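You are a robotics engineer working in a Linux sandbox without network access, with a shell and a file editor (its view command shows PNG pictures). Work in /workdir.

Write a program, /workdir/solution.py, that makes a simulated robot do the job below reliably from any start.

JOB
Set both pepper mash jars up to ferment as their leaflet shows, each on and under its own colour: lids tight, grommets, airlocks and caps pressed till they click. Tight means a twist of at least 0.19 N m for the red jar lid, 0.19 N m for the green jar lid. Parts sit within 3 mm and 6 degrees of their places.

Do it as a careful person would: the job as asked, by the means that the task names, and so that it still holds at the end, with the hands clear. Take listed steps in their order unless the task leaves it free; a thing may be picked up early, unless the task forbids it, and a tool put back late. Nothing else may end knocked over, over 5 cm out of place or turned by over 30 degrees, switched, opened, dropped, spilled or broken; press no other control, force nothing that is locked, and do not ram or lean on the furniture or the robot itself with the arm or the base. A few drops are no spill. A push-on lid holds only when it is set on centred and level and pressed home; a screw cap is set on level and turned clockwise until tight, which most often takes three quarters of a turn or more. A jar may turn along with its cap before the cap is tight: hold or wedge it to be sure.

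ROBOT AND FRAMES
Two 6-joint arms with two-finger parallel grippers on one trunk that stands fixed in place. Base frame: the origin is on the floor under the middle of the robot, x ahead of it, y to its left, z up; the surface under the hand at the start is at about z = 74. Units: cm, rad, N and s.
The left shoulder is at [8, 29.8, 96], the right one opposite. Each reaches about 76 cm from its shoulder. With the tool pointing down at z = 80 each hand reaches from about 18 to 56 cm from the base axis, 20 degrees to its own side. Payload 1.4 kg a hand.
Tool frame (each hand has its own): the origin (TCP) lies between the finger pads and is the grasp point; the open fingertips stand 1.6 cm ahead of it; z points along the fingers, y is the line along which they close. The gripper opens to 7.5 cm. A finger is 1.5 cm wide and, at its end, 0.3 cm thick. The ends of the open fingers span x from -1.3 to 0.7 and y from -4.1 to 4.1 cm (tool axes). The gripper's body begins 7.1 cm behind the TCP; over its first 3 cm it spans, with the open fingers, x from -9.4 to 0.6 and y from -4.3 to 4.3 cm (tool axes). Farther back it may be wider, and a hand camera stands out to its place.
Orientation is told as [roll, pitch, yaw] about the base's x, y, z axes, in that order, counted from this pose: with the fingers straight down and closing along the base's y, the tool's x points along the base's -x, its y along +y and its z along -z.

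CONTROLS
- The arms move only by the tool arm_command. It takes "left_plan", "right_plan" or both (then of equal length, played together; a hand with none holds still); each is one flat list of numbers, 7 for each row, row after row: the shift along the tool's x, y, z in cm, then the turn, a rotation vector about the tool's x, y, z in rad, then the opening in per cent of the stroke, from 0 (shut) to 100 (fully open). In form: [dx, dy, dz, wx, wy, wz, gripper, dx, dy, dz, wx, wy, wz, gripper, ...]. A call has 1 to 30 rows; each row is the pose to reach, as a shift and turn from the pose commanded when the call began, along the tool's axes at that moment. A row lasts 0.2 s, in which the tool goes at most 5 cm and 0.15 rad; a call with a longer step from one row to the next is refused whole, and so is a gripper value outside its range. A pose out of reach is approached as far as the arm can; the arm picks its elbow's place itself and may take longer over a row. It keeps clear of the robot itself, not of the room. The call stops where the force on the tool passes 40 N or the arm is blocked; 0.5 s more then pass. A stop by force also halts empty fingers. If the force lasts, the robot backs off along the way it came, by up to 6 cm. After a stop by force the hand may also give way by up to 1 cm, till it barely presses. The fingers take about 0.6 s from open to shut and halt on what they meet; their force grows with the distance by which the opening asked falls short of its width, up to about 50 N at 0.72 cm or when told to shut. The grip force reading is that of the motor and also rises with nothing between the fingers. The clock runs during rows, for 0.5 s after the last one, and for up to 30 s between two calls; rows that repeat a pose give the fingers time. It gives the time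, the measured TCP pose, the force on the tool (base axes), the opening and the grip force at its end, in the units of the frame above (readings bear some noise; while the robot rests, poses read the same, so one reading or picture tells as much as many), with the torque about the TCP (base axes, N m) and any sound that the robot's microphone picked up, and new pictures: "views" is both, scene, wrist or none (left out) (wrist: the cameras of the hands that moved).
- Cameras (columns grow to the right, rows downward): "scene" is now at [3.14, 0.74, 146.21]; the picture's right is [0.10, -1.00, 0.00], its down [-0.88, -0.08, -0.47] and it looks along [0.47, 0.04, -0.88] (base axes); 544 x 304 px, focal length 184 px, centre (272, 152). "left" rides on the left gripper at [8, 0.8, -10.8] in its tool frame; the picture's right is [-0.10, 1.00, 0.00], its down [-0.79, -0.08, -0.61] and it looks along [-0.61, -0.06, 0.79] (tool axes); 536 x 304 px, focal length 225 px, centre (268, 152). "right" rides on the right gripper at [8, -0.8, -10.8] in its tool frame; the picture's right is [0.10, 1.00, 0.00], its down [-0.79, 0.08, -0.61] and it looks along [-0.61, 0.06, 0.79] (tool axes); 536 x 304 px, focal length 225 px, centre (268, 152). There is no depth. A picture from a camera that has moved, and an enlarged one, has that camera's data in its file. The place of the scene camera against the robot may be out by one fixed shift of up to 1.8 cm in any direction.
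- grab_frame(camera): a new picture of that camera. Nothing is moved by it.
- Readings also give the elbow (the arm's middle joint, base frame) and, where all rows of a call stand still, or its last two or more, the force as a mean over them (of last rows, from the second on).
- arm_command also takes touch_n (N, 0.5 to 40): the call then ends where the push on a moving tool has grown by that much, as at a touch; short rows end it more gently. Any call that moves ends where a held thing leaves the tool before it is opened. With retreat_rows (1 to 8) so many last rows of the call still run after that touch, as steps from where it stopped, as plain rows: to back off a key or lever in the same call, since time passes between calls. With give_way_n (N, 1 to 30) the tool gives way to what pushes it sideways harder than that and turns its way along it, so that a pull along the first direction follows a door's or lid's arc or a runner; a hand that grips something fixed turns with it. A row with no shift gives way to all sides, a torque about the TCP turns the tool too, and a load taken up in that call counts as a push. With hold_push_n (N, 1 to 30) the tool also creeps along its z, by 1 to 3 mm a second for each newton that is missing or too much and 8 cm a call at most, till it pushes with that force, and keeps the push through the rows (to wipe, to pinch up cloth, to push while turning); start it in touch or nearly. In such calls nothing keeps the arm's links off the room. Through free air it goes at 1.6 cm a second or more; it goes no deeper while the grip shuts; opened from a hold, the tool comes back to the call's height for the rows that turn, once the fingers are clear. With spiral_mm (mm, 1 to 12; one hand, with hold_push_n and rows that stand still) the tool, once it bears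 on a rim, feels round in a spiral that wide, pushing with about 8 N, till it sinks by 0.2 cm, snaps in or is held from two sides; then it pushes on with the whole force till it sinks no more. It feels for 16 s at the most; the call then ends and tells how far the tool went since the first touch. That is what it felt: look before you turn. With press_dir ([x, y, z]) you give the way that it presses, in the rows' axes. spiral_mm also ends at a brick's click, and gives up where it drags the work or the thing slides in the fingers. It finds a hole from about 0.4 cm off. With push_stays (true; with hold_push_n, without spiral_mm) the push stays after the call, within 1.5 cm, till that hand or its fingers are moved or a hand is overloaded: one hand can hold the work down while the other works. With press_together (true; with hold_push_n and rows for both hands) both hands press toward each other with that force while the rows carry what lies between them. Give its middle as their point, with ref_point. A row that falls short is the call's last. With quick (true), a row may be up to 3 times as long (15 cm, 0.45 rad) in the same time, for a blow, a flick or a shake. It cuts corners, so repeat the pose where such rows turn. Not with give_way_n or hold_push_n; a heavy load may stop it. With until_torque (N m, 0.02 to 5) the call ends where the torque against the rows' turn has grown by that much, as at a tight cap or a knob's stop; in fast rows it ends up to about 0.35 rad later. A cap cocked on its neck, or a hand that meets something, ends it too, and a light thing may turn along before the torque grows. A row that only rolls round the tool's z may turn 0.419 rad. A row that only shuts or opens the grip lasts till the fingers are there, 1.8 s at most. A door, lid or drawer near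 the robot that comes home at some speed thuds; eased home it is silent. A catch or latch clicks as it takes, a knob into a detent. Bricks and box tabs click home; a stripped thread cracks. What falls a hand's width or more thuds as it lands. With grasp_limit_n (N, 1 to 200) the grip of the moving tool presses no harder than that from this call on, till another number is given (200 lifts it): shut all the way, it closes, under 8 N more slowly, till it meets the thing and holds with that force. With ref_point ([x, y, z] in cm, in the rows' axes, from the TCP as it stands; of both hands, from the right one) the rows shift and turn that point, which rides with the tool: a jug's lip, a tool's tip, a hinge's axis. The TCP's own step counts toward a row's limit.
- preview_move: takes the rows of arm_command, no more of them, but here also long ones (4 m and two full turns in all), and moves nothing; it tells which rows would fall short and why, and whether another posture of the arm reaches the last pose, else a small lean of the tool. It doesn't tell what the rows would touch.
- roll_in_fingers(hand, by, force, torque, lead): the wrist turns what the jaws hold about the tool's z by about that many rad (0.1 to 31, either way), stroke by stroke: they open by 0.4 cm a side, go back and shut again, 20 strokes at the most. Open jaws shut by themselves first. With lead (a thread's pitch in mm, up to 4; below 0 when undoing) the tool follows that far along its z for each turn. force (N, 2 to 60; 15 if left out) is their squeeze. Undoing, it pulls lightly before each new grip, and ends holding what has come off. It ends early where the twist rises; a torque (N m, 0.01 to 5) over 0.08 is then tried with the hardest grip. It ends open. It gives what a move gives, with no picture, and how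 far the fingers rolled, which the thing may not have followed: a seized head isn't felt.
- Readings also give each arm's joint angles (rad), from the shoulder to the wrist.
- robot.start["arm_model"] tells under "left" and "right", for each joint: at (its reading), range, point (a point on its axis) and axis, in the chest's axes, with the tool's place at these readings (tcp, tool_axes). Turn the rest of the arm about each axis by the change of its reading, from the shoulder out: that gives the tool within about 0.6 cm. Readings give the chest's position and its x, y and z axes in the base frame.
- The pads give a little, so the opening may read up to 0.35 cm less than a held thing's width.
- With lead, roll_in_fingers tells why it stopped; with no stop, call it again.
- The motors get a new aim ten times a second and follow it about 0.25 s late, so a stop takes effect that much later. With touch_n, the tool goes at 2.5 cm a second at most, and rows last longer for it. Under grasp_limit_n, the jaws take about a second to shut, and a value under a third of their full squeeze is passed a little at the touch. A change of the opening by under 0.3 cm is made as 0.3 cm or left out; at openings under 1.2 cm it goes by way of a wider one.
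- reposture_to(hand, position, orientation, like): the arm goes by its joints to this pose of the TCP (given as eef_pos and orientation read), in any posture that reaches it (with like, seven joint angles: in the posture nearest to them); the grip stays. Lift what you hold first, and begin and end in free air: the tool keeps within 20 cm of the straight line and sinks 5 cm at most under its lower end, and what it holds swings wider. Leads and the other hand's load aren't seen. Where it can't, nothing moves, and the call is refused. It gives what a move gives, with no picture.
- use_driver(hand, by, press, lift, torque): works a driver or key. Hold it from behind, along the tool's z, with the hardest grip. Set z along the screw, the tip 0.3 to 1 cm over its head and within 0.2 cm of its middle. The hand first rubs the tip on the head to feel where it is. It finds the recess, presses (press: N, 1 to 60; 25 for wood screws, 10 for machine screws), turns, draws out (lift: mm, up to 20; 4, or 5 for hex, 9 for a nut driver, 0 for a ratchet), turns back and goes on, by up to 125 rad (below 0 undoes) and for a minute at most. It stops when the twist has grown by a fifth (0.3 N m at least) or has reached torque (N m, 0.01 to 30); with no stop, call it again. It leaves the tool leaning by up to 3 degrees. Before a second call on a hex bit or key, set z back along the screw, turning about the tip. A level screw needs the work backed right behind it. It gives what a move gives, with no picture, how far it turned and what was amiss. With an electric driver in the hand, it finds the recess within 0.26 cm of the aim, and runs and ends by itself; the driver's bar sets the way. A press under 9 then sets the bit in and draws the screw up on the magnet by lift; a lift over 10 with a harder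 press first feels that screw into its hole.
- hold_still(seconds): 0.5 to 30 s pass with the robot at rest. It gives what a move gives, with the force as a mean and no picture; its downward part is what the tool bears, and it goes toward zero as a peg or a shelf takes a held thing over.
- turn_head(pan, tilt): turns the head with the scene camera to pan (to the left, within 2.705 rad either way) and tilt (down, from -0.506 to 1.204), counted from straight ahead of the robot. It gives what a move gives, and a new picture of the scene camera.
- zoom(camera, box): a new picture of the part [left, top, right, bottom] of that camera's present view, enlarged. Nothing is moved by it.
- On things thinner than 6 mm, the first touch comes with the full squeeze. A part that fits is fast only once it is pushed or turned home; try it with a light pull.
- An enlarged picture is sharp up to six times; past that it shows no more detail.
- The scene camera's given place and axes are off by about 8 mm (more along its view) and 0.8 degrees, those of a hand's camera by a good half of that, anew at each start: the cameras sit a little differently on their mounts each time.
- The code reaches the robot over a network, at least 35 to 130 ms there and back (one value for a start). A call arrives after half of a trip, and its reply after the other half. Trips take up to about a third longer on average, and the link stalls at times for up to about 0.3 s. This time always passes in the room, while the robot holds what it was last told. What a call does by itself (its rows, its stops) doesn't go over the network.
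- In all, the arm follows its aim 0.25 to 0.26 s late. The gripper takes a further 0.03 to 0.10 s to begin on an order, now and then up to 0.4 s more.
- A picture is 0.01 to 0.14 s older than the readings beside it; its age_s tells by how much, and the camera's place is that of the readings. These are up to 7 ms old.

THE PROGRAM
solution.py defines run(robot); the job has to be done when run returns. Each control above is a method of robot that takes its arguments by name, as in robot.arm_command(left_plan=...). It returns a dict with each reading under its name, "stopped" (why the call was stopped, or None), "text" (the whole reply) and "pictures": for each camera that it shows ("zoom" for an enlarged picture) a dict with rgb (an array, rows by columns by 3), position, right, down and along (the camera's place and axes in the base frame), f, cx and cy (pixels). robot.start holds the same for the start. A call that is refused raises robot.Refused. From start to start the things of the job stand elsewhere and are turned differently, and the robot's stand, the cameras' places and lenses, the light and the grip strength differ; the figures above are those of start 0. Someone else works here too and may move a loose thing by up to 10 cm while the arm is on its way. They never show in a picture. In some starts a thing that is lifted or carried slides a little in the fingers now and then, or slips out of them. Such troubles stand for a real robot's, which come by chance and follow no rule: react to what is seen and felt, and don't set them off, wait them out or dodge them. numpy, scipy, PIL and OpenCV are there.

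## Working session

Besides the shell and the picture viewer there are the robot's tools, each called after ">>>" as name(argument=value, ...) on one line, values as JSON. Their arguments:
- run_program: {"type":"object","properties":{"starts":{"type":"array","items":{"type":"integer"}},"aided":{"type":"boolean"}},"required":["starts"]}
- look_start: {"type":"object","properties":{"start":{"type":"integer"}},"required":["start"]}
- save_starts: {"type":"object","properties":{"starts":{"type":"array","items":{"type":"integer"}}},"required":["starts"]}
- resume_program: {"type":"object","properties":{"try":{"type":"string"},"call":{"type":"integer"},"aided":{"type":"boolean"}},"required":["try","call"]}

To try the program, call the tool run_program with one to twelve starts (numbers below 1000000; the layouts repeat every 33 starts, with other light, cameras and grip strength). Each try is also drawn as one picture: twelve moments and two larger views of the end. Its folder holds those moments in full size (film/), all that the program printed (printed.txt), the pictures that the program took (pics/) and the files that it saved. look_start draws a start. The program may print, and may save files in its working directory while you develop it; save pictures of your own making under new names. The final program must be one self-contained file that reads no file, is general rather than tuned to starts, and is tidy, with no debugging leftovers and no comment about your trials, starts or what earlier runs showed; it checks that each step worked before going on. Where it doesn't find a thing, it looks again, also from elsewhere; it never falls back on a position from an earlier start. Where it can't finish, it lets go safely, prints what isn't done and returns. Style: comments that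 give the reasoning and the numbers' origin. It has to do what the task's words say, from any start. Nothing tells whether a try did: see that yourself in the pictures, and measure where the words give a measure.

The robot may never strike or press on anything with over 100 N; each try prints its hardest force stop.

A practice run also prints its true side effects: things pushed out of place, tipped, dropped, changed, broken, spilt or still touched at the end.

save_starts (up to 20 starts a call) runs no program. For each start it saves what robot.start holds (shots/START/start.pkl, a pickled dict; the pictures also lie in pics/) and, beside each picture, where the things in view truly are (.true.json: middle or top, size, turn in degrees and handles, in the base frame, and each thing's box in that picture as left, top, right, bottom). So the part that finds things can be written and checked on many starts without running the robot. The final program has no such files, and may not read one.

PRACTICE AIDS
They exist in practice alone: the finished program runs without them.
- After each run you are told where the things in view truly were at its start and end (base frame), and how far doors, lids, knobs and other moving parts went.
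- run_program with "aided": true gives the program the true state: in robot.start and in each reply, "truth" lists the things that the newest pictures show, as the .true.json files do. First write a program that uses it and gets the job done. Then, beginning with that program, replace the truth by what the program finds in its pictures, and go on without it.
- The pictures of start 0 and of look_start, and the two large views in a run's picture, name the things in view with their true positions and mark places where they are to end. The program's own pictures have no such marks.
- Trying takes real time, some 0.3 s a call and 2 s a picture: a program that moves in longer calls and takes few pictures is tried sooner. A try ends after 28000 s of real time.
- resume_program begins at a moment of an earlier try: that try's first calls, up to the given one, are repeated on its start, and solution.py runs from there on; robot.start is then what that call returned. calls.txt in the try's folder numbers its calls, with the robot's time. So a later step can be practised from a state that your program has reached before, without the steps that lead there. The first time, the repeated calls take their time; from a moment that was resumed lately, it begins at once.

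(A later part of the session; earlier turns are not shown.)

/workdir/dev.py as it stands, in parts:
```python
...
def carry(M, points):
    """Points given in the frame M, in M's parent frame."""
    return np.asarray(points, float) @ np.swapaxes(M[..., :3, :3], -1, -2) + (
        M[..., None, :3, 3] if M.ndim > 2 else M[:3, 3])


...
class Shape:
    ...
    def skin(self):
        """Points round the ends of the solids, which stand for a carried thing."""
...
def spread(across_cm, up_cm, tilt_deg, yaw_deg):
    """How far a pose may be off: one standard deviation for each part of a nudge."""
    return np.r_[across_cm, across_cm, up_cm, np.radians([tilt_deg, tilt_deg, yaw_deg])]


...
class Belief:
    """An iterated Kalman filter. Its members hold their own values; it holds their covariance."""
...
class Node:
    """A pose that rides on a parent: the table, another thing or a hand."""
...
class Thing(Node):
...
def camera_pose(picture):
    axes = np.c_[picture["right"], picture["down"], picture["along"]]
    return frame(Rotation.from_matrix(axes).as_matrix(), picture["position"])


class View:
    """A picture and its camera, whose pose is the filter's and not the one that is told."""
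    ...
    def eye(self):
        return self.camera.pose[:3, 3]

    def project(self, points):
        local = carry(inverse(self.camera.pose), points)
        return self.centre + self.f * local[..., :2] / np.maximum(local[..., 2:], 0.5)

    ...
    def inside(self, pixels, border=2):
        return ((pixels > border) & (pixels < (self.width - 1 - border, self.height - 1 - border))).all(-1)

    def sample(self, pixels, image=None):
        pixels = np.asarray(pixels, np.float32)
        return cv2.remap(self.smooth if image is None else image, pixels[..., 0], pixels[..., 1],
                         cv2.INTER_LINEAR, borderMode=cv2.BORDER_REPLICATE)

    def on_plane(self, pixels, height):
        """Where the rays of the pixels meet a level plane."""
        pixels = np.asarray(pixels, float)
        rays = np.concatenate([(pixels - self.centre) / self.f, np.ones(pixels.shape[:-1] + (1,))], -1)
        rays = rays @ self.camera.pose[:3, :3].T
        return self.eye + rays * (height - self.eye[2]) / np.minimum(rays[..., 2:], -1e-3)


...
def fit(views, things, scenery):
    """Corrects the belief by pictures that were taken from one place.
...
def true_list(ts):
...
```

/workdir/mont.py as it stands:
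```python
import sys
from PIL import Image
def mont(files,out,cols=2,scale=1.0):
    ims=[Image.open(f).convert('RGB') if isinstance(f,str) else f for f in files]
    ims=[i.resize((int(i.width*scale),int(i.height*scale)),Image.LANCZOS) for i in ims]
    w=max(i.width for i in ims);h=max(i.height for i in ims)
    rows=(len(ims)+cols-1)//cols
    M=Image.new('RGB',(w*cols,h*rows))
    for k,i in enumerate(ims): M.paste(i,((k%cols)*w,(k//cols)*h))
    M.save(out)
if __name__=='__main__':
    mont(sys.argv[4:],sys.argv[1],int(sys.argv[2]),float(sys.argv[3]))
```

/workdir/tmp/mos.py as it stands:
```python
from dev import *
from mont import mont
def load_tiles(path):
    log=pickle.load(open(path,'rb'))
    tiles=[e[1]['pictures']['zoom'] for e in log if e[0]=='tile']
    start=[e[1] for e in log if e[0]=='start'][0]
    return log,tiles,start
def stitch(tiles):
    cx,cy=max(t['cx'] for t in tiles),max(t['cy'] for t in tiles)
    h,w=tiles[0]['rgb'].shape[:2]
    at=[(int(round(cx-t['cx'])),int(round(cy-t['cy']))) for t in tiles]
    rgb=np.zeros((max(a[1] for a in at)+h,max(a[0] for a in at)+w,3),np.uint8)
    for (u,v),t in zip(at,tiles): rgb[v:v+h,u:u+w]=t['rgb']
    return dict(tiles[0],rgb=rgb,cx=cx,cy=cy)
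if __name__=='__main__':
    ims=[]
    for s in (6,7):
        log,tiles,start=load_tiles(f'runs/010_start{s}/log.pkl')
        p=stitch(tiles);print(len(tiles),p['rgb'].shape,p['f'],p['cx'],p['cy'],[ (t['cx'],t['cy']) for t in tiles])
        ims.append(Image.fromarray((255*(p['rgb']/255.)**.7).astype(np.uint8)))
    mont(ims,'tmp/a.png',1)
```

View /workdir/tmp/a.png

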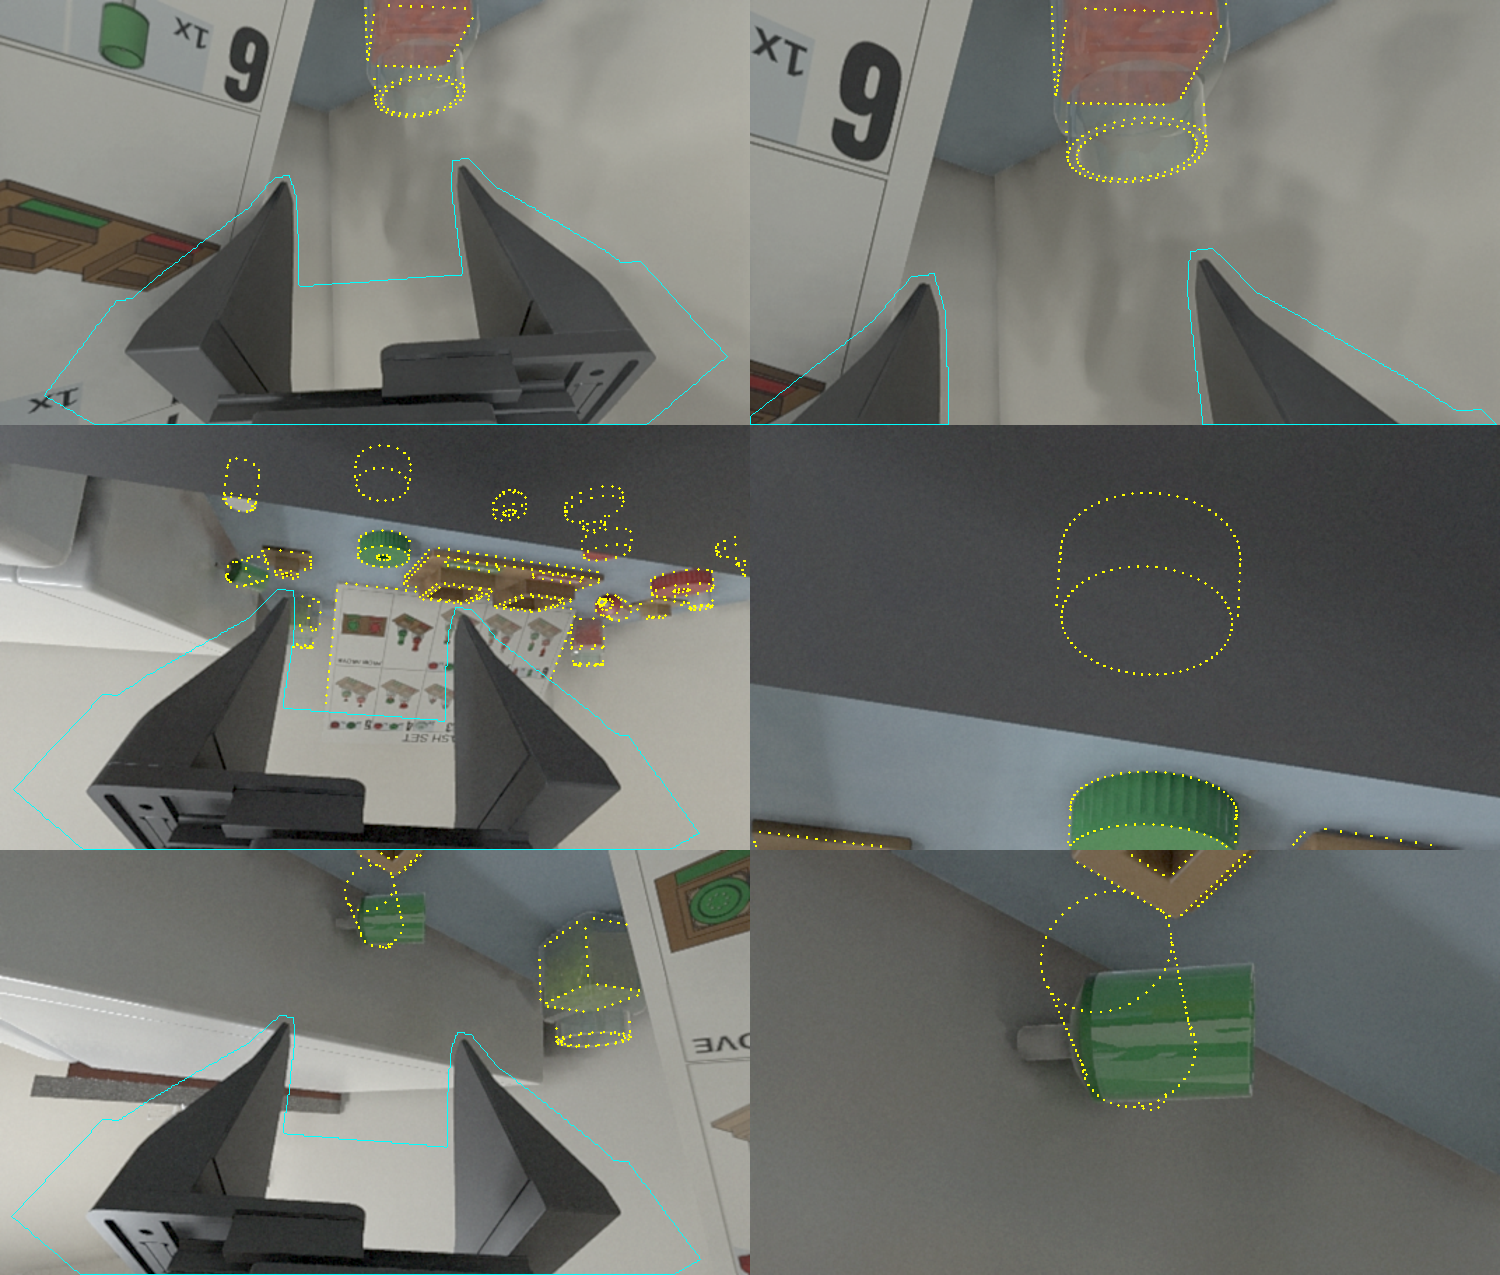

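```bash
cd /workdir && cat > tmp/plate.py <<'E'
from dev import *
from tmp.mos import load_tiles,stitch
from mont import mont
log,tiles,start=load_tiles('runs/010_start6/log.pkl')
B=Belief();p=stitch(tiles);v=View(p,Node(B,None,camera_pose(p),np.zeros(6)))
r=[e[1] for e in log if e[0]=='view'][12];w=r['pictures']['right'];vw=View(w,Node(B,None,camera_pose(w),np.zeros(6)))
print(w['position'])
for z in (86,88,89,90,91):
    print(z,v.on_plane([(270,742),(1590,910),(180,905)],z).tolist().__repr__()[:0],v.on_plane([(270,742),(1590,910),(180,905)],z)[:,:2].ravel(),vw.on_plane([(0,28),(535,104)],z)[:,:2].ravel())
h=[e[1] for e in log if e[0]=='head'][0]['pictures']['scene']
mont([Image.fromarray(h['rgb']).resize((1088,608)),Image.fromarray(start['pictures']['scene']['rgb']).resize((1088,608))],'tmp/a.png',1)
print(start['arm_model'].keys() if 'arm_model' in start else start.keys())
E
./py tmp/plate.py; ls runs/011_start11 runs/011_start11/film | head -40
```

```text
[  8.77 -19.32  90.12]
86  [ 15.27  42.16  16.15 -36.91   6.    42.76] [ 16.85 -26.13  15.8   -5.45]
88  [ 14.91  40.81  15.75 -35.66   5.94  41.4 ] [ 12.93 -22.83  12.39 -12.18]
89  [ 14.72  40.14  15.55 -35.04   5.9   40.72] [ 10.97 -21.17  10.68 -15.55]
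90  [ 14.54  39.47  15.35 -34.41   5.87  40.04] [  9.01 -19.52   8.97 -18.92]
91  [ 14.35  38.8   15.15 -33.79   5.84  39.35] [  7.04 -17.86   7.27 -22.28]
dict_keys(['stopped', 'text', 'clock', 'left_eef_pos', 'left_orientation', 'left_contact_force', 'left_moment', 'left_finger_gap', 'left_grasp_force', 'left_joint angles', 'left_elbow', 'right_eef_pos', 'right_orientation', 'right_contact_force', 'right_moment', 'right_finger_gap', 'right_grasp_force', 'right_joint angles', 'right_elbow', 'chest position', 'chest axes', 'head pan, tilt', 'truth', 'pictures'])
runs/011_start11:
calls.txt
film
film.png
log.pkl
pics
printed.txt
solution.py

runs/011_start11/film:
00_0s.png
01_17s.png
02_34s.png
03_46s.png
04_63s.png
05_80s.png
06_98s.png
07_116s.png
08_137s.png
09_153s.png
10_182s.png
11_208s.png
```

View /workdir/tmp/a.png

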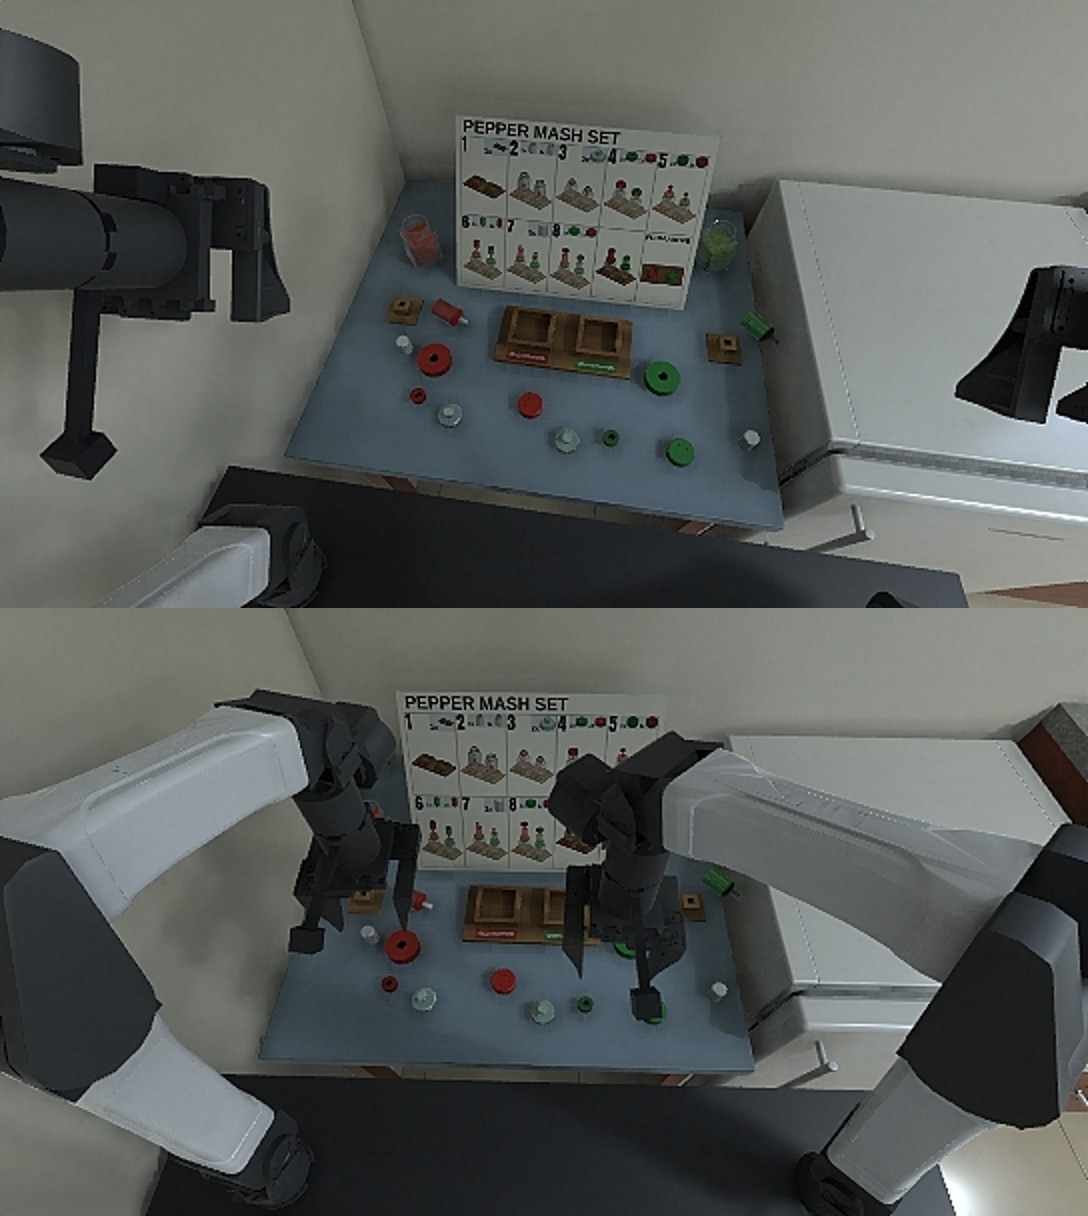

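```bash
cd /workdir
cat > tmp/room.py <<'E'
from dev import *
from tmp.mos import load_tiles,stitch
from mont import mont
ims=[]
for f in [f'runs/010_start{s}' for s in (6,7,8,9,11,13)]+[f'runs/005_start{s}' for s in range(6)]:
    log=pickle.load(open(f+'/log.pkl','rb'));tiles=[e[1]['pictures']['zoom'] for e in log if e[0]=='tile']
    B=Belief();p=stitch(tiles);v=View(p,Node(B,None,camera_pose(p),np.zeros(6)))
    xs,ys=np.arange(105,12,-.2),np.arange(62,-42,-.2)
    X=np.stack(np.meshgrid(xs,ys,[74.],indexing='ij'),-1)[:,:,0];u=v.project(X);im=v.sample(u)*v.inside(u)[...,None]
    L=np.log(im+6);b=L[...,2]-L[...,0];mid=(abs(X[...,0]-45)<15)&(abs(X[...,1]-10)<25)
    tb=np.median(b[mid]);m=cv2.morphologyEx((b>tb-.14).astype(np.uint8),cv2.MORPH_OPEN,np.ones((5,5)))
    n,l,st,_=cv2.connectedComponentsWithStats(m);k=1+np.argmax(st[1:,4]);m=l==k
    rows=np.where(m.any(1))[0];cols=np.where(m.any(0))[0]
    left=np.percentile([ys[m[r]].max() for r in rows],[25,50,90]);right=np.percentile([ys[m[r]].min() for r in rows],[10,50,75]);front=np.median([xs[m[:,c]].min() for c in cols])
    print(f[5:],p['rgb'].shape[:2],'b %.2f'%tb,np.median(im[mid],0),'left',left,'right',right,'front %.1f back %.1f'%(front,xs[rows].max()))
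    o=np.clip(255*(im/255)**.6,0,255).astype(np.uint8);cv2.drawContours(o,cv2.findContours(m.astype(np.uint8),cv2.RETR_EXTERNAL,2)[0],-1,(255,255,0));ims.append(Image.fromarray(o))
    if f.endswith('010_start6'):
        for z in (80,84,88,92): print(z,v.on_plane([(1368,170),(1530,700),(1490,780),(1552,878)],z)[:,:2].ravel())
mont(ims,'tmp/a.png',4)
E
./py tmp/room.py
```

```text
010_start6 (912, 1632) b 0.23 [67.29 75.44 81.35] left [42.  42.4 42.8] right [-30.6 -30.6 -30.6] front 19.4 back 81.8
80 [ 84.55 -36.3   30.55 -40.    24.61 -36.09  18.93 -38.74]
84 [ 79.75 -34.07  28.97 -37.55  23.38 -33.87  18.04 -36.36]
88 [ 74.94 -31.83  27.38 -35.09  22.15 -31.65  17.15 -33.98]
92 [ 70.14 -29.6   25.8  -32.64  20.92 -29.43  16.26 -31.6 ]
010_start7 (912, 1632) b 0.21 [62.35 70.26 75.8 ] left [47.4 47.4 47.4] right [-26.6 -26.4 -26.4] front 24.8 back 88.0
010_start8 (912, 1632) b 0.10 [60.43 62.56 62.59] left [42.6 42.6 42.8] right [-30.6 -30.6 -30.4] front 24.8 back 88.2
010_start9 (912, 1632) b 0.16 [54.19 59.82 62.9 ] left [43. 43. 43.] right [-31.2 -31.2 -31. ] front 31.4 back 96.0
010_start11 (912, 1632) b 0.29 [59.72 69.26 79.27] left [42. 42. 42.] right [-31.2 -31.  -31. ] front 35.2 back 98.8
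010_start13 (912, 1632) b 0.24 [54.69 63.14 68.91] left [42.4 42.6 43. ] right [-30.4 -29.8 -29.6] front 29.4 back 92.8
005_start0 (608, 1088) b 0.07 [57.64 59.   59.15] left [42.2 47.  47. ] right [-27.  -26.6 -26.6] front 24.2 back 88.2
005_start1 (912, 1632) b 0.17 [54.81 61.49 64.44] left [41.  48.6 49. ] right [-25.4 -25.2 -25.2] front 25.6 back 90.4
005_start2 (912, 1632) b 0.23 [52.69 59.06 64.41] left [48.6 55.2 55.4] right [-18.6 -18.2 -18. ] front 30.4 back 94.0
005_start3 (912, 1632) b 0.21 [49.4  55.52 59.79] left [45.2 50.8 50.8] right [-23.2 -23.  -22.8] front 35.0 back 99.4
005_start4 (912, 1632) b 0.36 [51.21 64.6  73.47] left [44.  44.8 45. ] right [-29.4 -29.2 -29.2] front 27.2 back 91.8
005_start5 (608, 1088) b 0.19 [54.33 60.54 64.25] left [41.  41.4 41.8] right [-31.4 -31.2 -31.2] front 26.4 back 89.0
```

View /workdir/tmp/a.png

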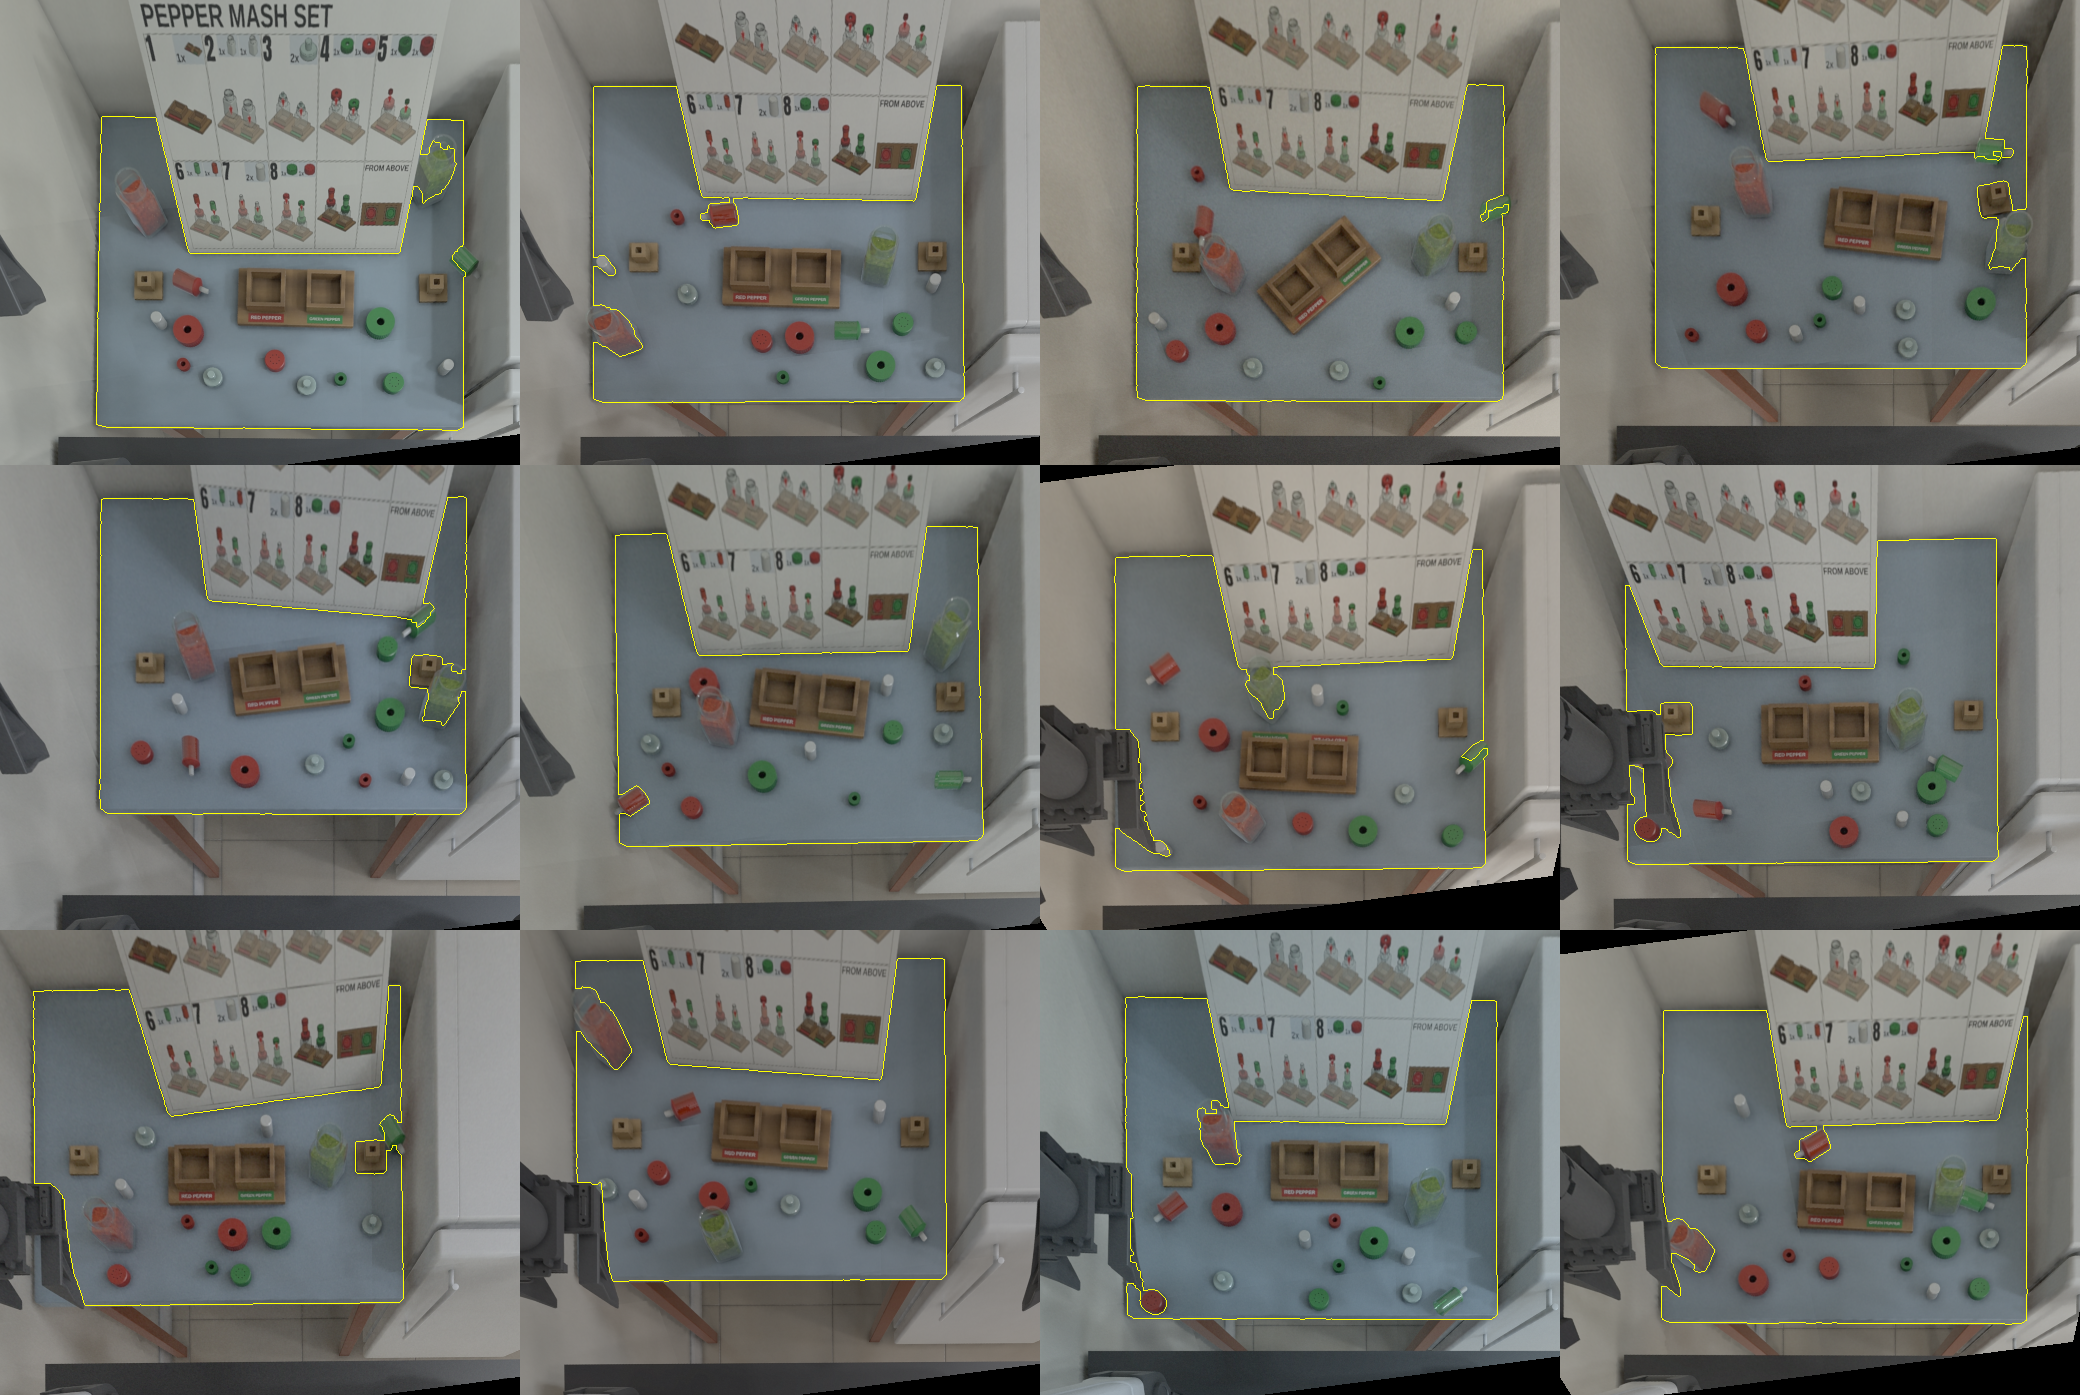

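```bash
cd /workdir && cat > tmp/scenes.py <<'E'
from dev import *
from tmp.mos import stitch
import glob
def scenes():
    for f in [f'runs/010_start{s}' for s in (6,7,8,9,11,13)]+[f'runs/005_start{s}' for s in range(6)]:
        log=pickle.load(open(f+'/log.pkl','rb'));tiles=[e[1]['pictures']['zoom'] for e in log if e[0]=='tile']
        T=[]
        for e in log:
            if isinstance(e[1].get('truth'),list):
                for k,c,P in true_list(e[1]['truth']):
                    if not [q for q in T if q[0]==k and q[1]==c and (c or np.linalg.norm(q[2][:2,3]-P[:2,3])<3)]: T.append((k,c,P))
        yield f[5:],stitch(tiles),T
if __name__=='__main__':
    pickle.dump(list(scenes()),open('tmp/scenes.pkl','wb'))
E
./py tmp/scenes.py; cat > tmp/col.py <<'E'
from dev import *
import collections
S=collections.defaultdict(list)
for name,p,T in pickle.load(open('tmp/scenes.pkl','rb')):
    B=Belief();table=Node(B,None,np.eye(4),np.zeros(6));cam=Node(B,None,camera_pose(p),spread(1.2,1.2,1,1));v=View(p,cam)
    things=[Thing(table,k,c,P,spread(.05,.01,.1,1)) for k,c,P in T];m=fit([v],things,things)
    L=np.log(v.smooth+4);F=np.dstack([L[...,0]-L[...,1],L[...,2]-L[...,1],L[...,1]])
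    g=np.stack(np.meshgrid(np.arange(35,62,.5),np.arange(-15,36,.5),[74.]),-1)[:,:,0];t0=np.median(v.sample(v.project(g),F).reshape(-1,3),0);F=F-t0
    for t in things:
        if m.get(t,0)<.4: continue
        pts=t.shape.skin() if t.kind!='jar' else np.stack(np.meshgrid((-2.4,2.4),(-2.4,2.4),(.5,5.6)),-1).reshape(-1,3)
        M=np.zeros(F.shape[:2],np.uint8);cv2.fillConvexPoly(M,cv2.convexHull(v.project(carry(t.pose,pts)).astype(np.int32)),1);M=cv2.erode(M,np.ones((5,5)))
        S[t.name].append(F[M>0][::3])
    S['table'].append(v.sample(v.project(g),F).reshape(-1,3))
for k,x in S.items():
    med=np.array([np.median(a,0) for a in x]);al=np.concatenate([a[np.random.choice(len(a),300)] for a in x])
    print(k.ljust(14),len(x),'a',np.percentile(al[:,0],[10,50,90]),'b',np.percentile(al[:,1],[10,50,90]),'l',np.percentile(al[:,2],[10,50,90]),'| med range',med.min(0),med.max(0))
E
./py tmp/col.py
```

```text
stand          12 a [0.37 0.43 0.53] b [-0.64 -0.49 -0.39] l [-1.1  -0.62 -0.21] | med range [ 0.41 -0.53 -0.67] [ 0.46 -0.45 -0.5 ]
red jar        11 a [0.31 0.56 0.82] b [-0.3  -0.13 -0.04] l [-0.68 -0.44 -0.22] | med range [ 0.49 -0.16 -0.62] [ 0.65 -0.1  -0.3 ]
weight         23 a [-0.04 -0.01  0.02] b [-0.14 -0.11 -0.09] l [-0.1   0.18  0.4 ] | med range [-0.04 -0.13  0.03] [ 0.01 -0.08  0.38]
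bell           24 a [0.07 0.1  0.12] b [-0.11 -0.08 -0.05] l [-0.12  0.39  0.56] | med range [ 0.08 -0.11  0.25] [ 0.11 -0.07  0.63]
green jar      12 a [-0.09 -0.05  0.  ] b [-0.78 -0.38 -0.16] l [-0.37 -0.11  0.06] | med range [-0.08 -0.45 -0.23] [-0.03 -0.34 -0.01]
red lid        12 a [0.99 1.24 1.37] b [-0.29 -0.23 -0.11] l [-1.32 -0.96 -0.86] | med range [ 1.18 -0.27 -1.09] [ 1.36 -0.19 -0.89]
red grommet    12 a [1.11 1.26 1.43] b [-0.27 -0.19 -0.1 ] l [-2.31 -1.31 -1.04] | med range [ 1.16 -0.24 -1.48] [ 1.41 -0.15 -1.05]
red airlock    10 a [0.18 0.89 1.31] b [-0.32 -0.21 -0.08] l [-1.18 -0.68 -0.2 ] | med range [ 0.79 -0.26 -0.86] [ 1.05 -0.18 -0.57]
red cap        12 a [1.13 1.26 1.35] b [-0.28 -0.22 -0.11] l [-1.17 -0.97 -0.85] | med range [ 1.17 -0.26 -1.11] [ 1.34 -0.19 -0.89]
green lid      12 a [-0.72 -0.64 -0.52] b [-0.8  -0.73 -0.59] l [-0.63  0.01  0.1 ] | med range [-0.71 -0.81 -0.09] [-0.54 -0.69  0.1 ]
green grommet  12 a [-0.76 -0.63 -0.48] b [-0.78 -0.67 -0.56] l [-1.63 -0.32 -0.18] | med range [-0.72 -0.76 -0.39] [-0.58 -0.58 -0.16]
green cap      12 a [-0.74 -0.63 -0.54] b [-0.81 -0.72 -0.63] l [-0.34 -0.01  0.09] | med range [-0.73 -0.82 -0.07] [-0.54 -0.66  0.1 ]
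rack           24 a [0.33 0.37 0.42] b [-0.6  -0.5  -0.44] l [-0.79 -0.42 -0.11] | med range [ 0.34 -0.54 -0.62] [ 0.4  -0.46 -0.16]
leaflet        8 a [0.1  0.13 0.23] b [-0.23 -0.13 -0.1 ] l [-0.18  0.48  0.62] | med range [ 0.12 -0.14  0.44] [ 0.14 -0.11  0.62]
table          12 a [-0.03  0.    0.44] b [-0.5   0.    0.03] l [-0.73  0.    0.19] | med range [-0. -0. -0.] [0. 0. 0.]
green airlock  2 a [-0.56 -0.28  0.13] b [-0.66 -0.47 -0.08] l [-0.28  0.02  0.18] | med range [-0.28 -0.48  0.01] [-0.27 -0.46  0.02]
```

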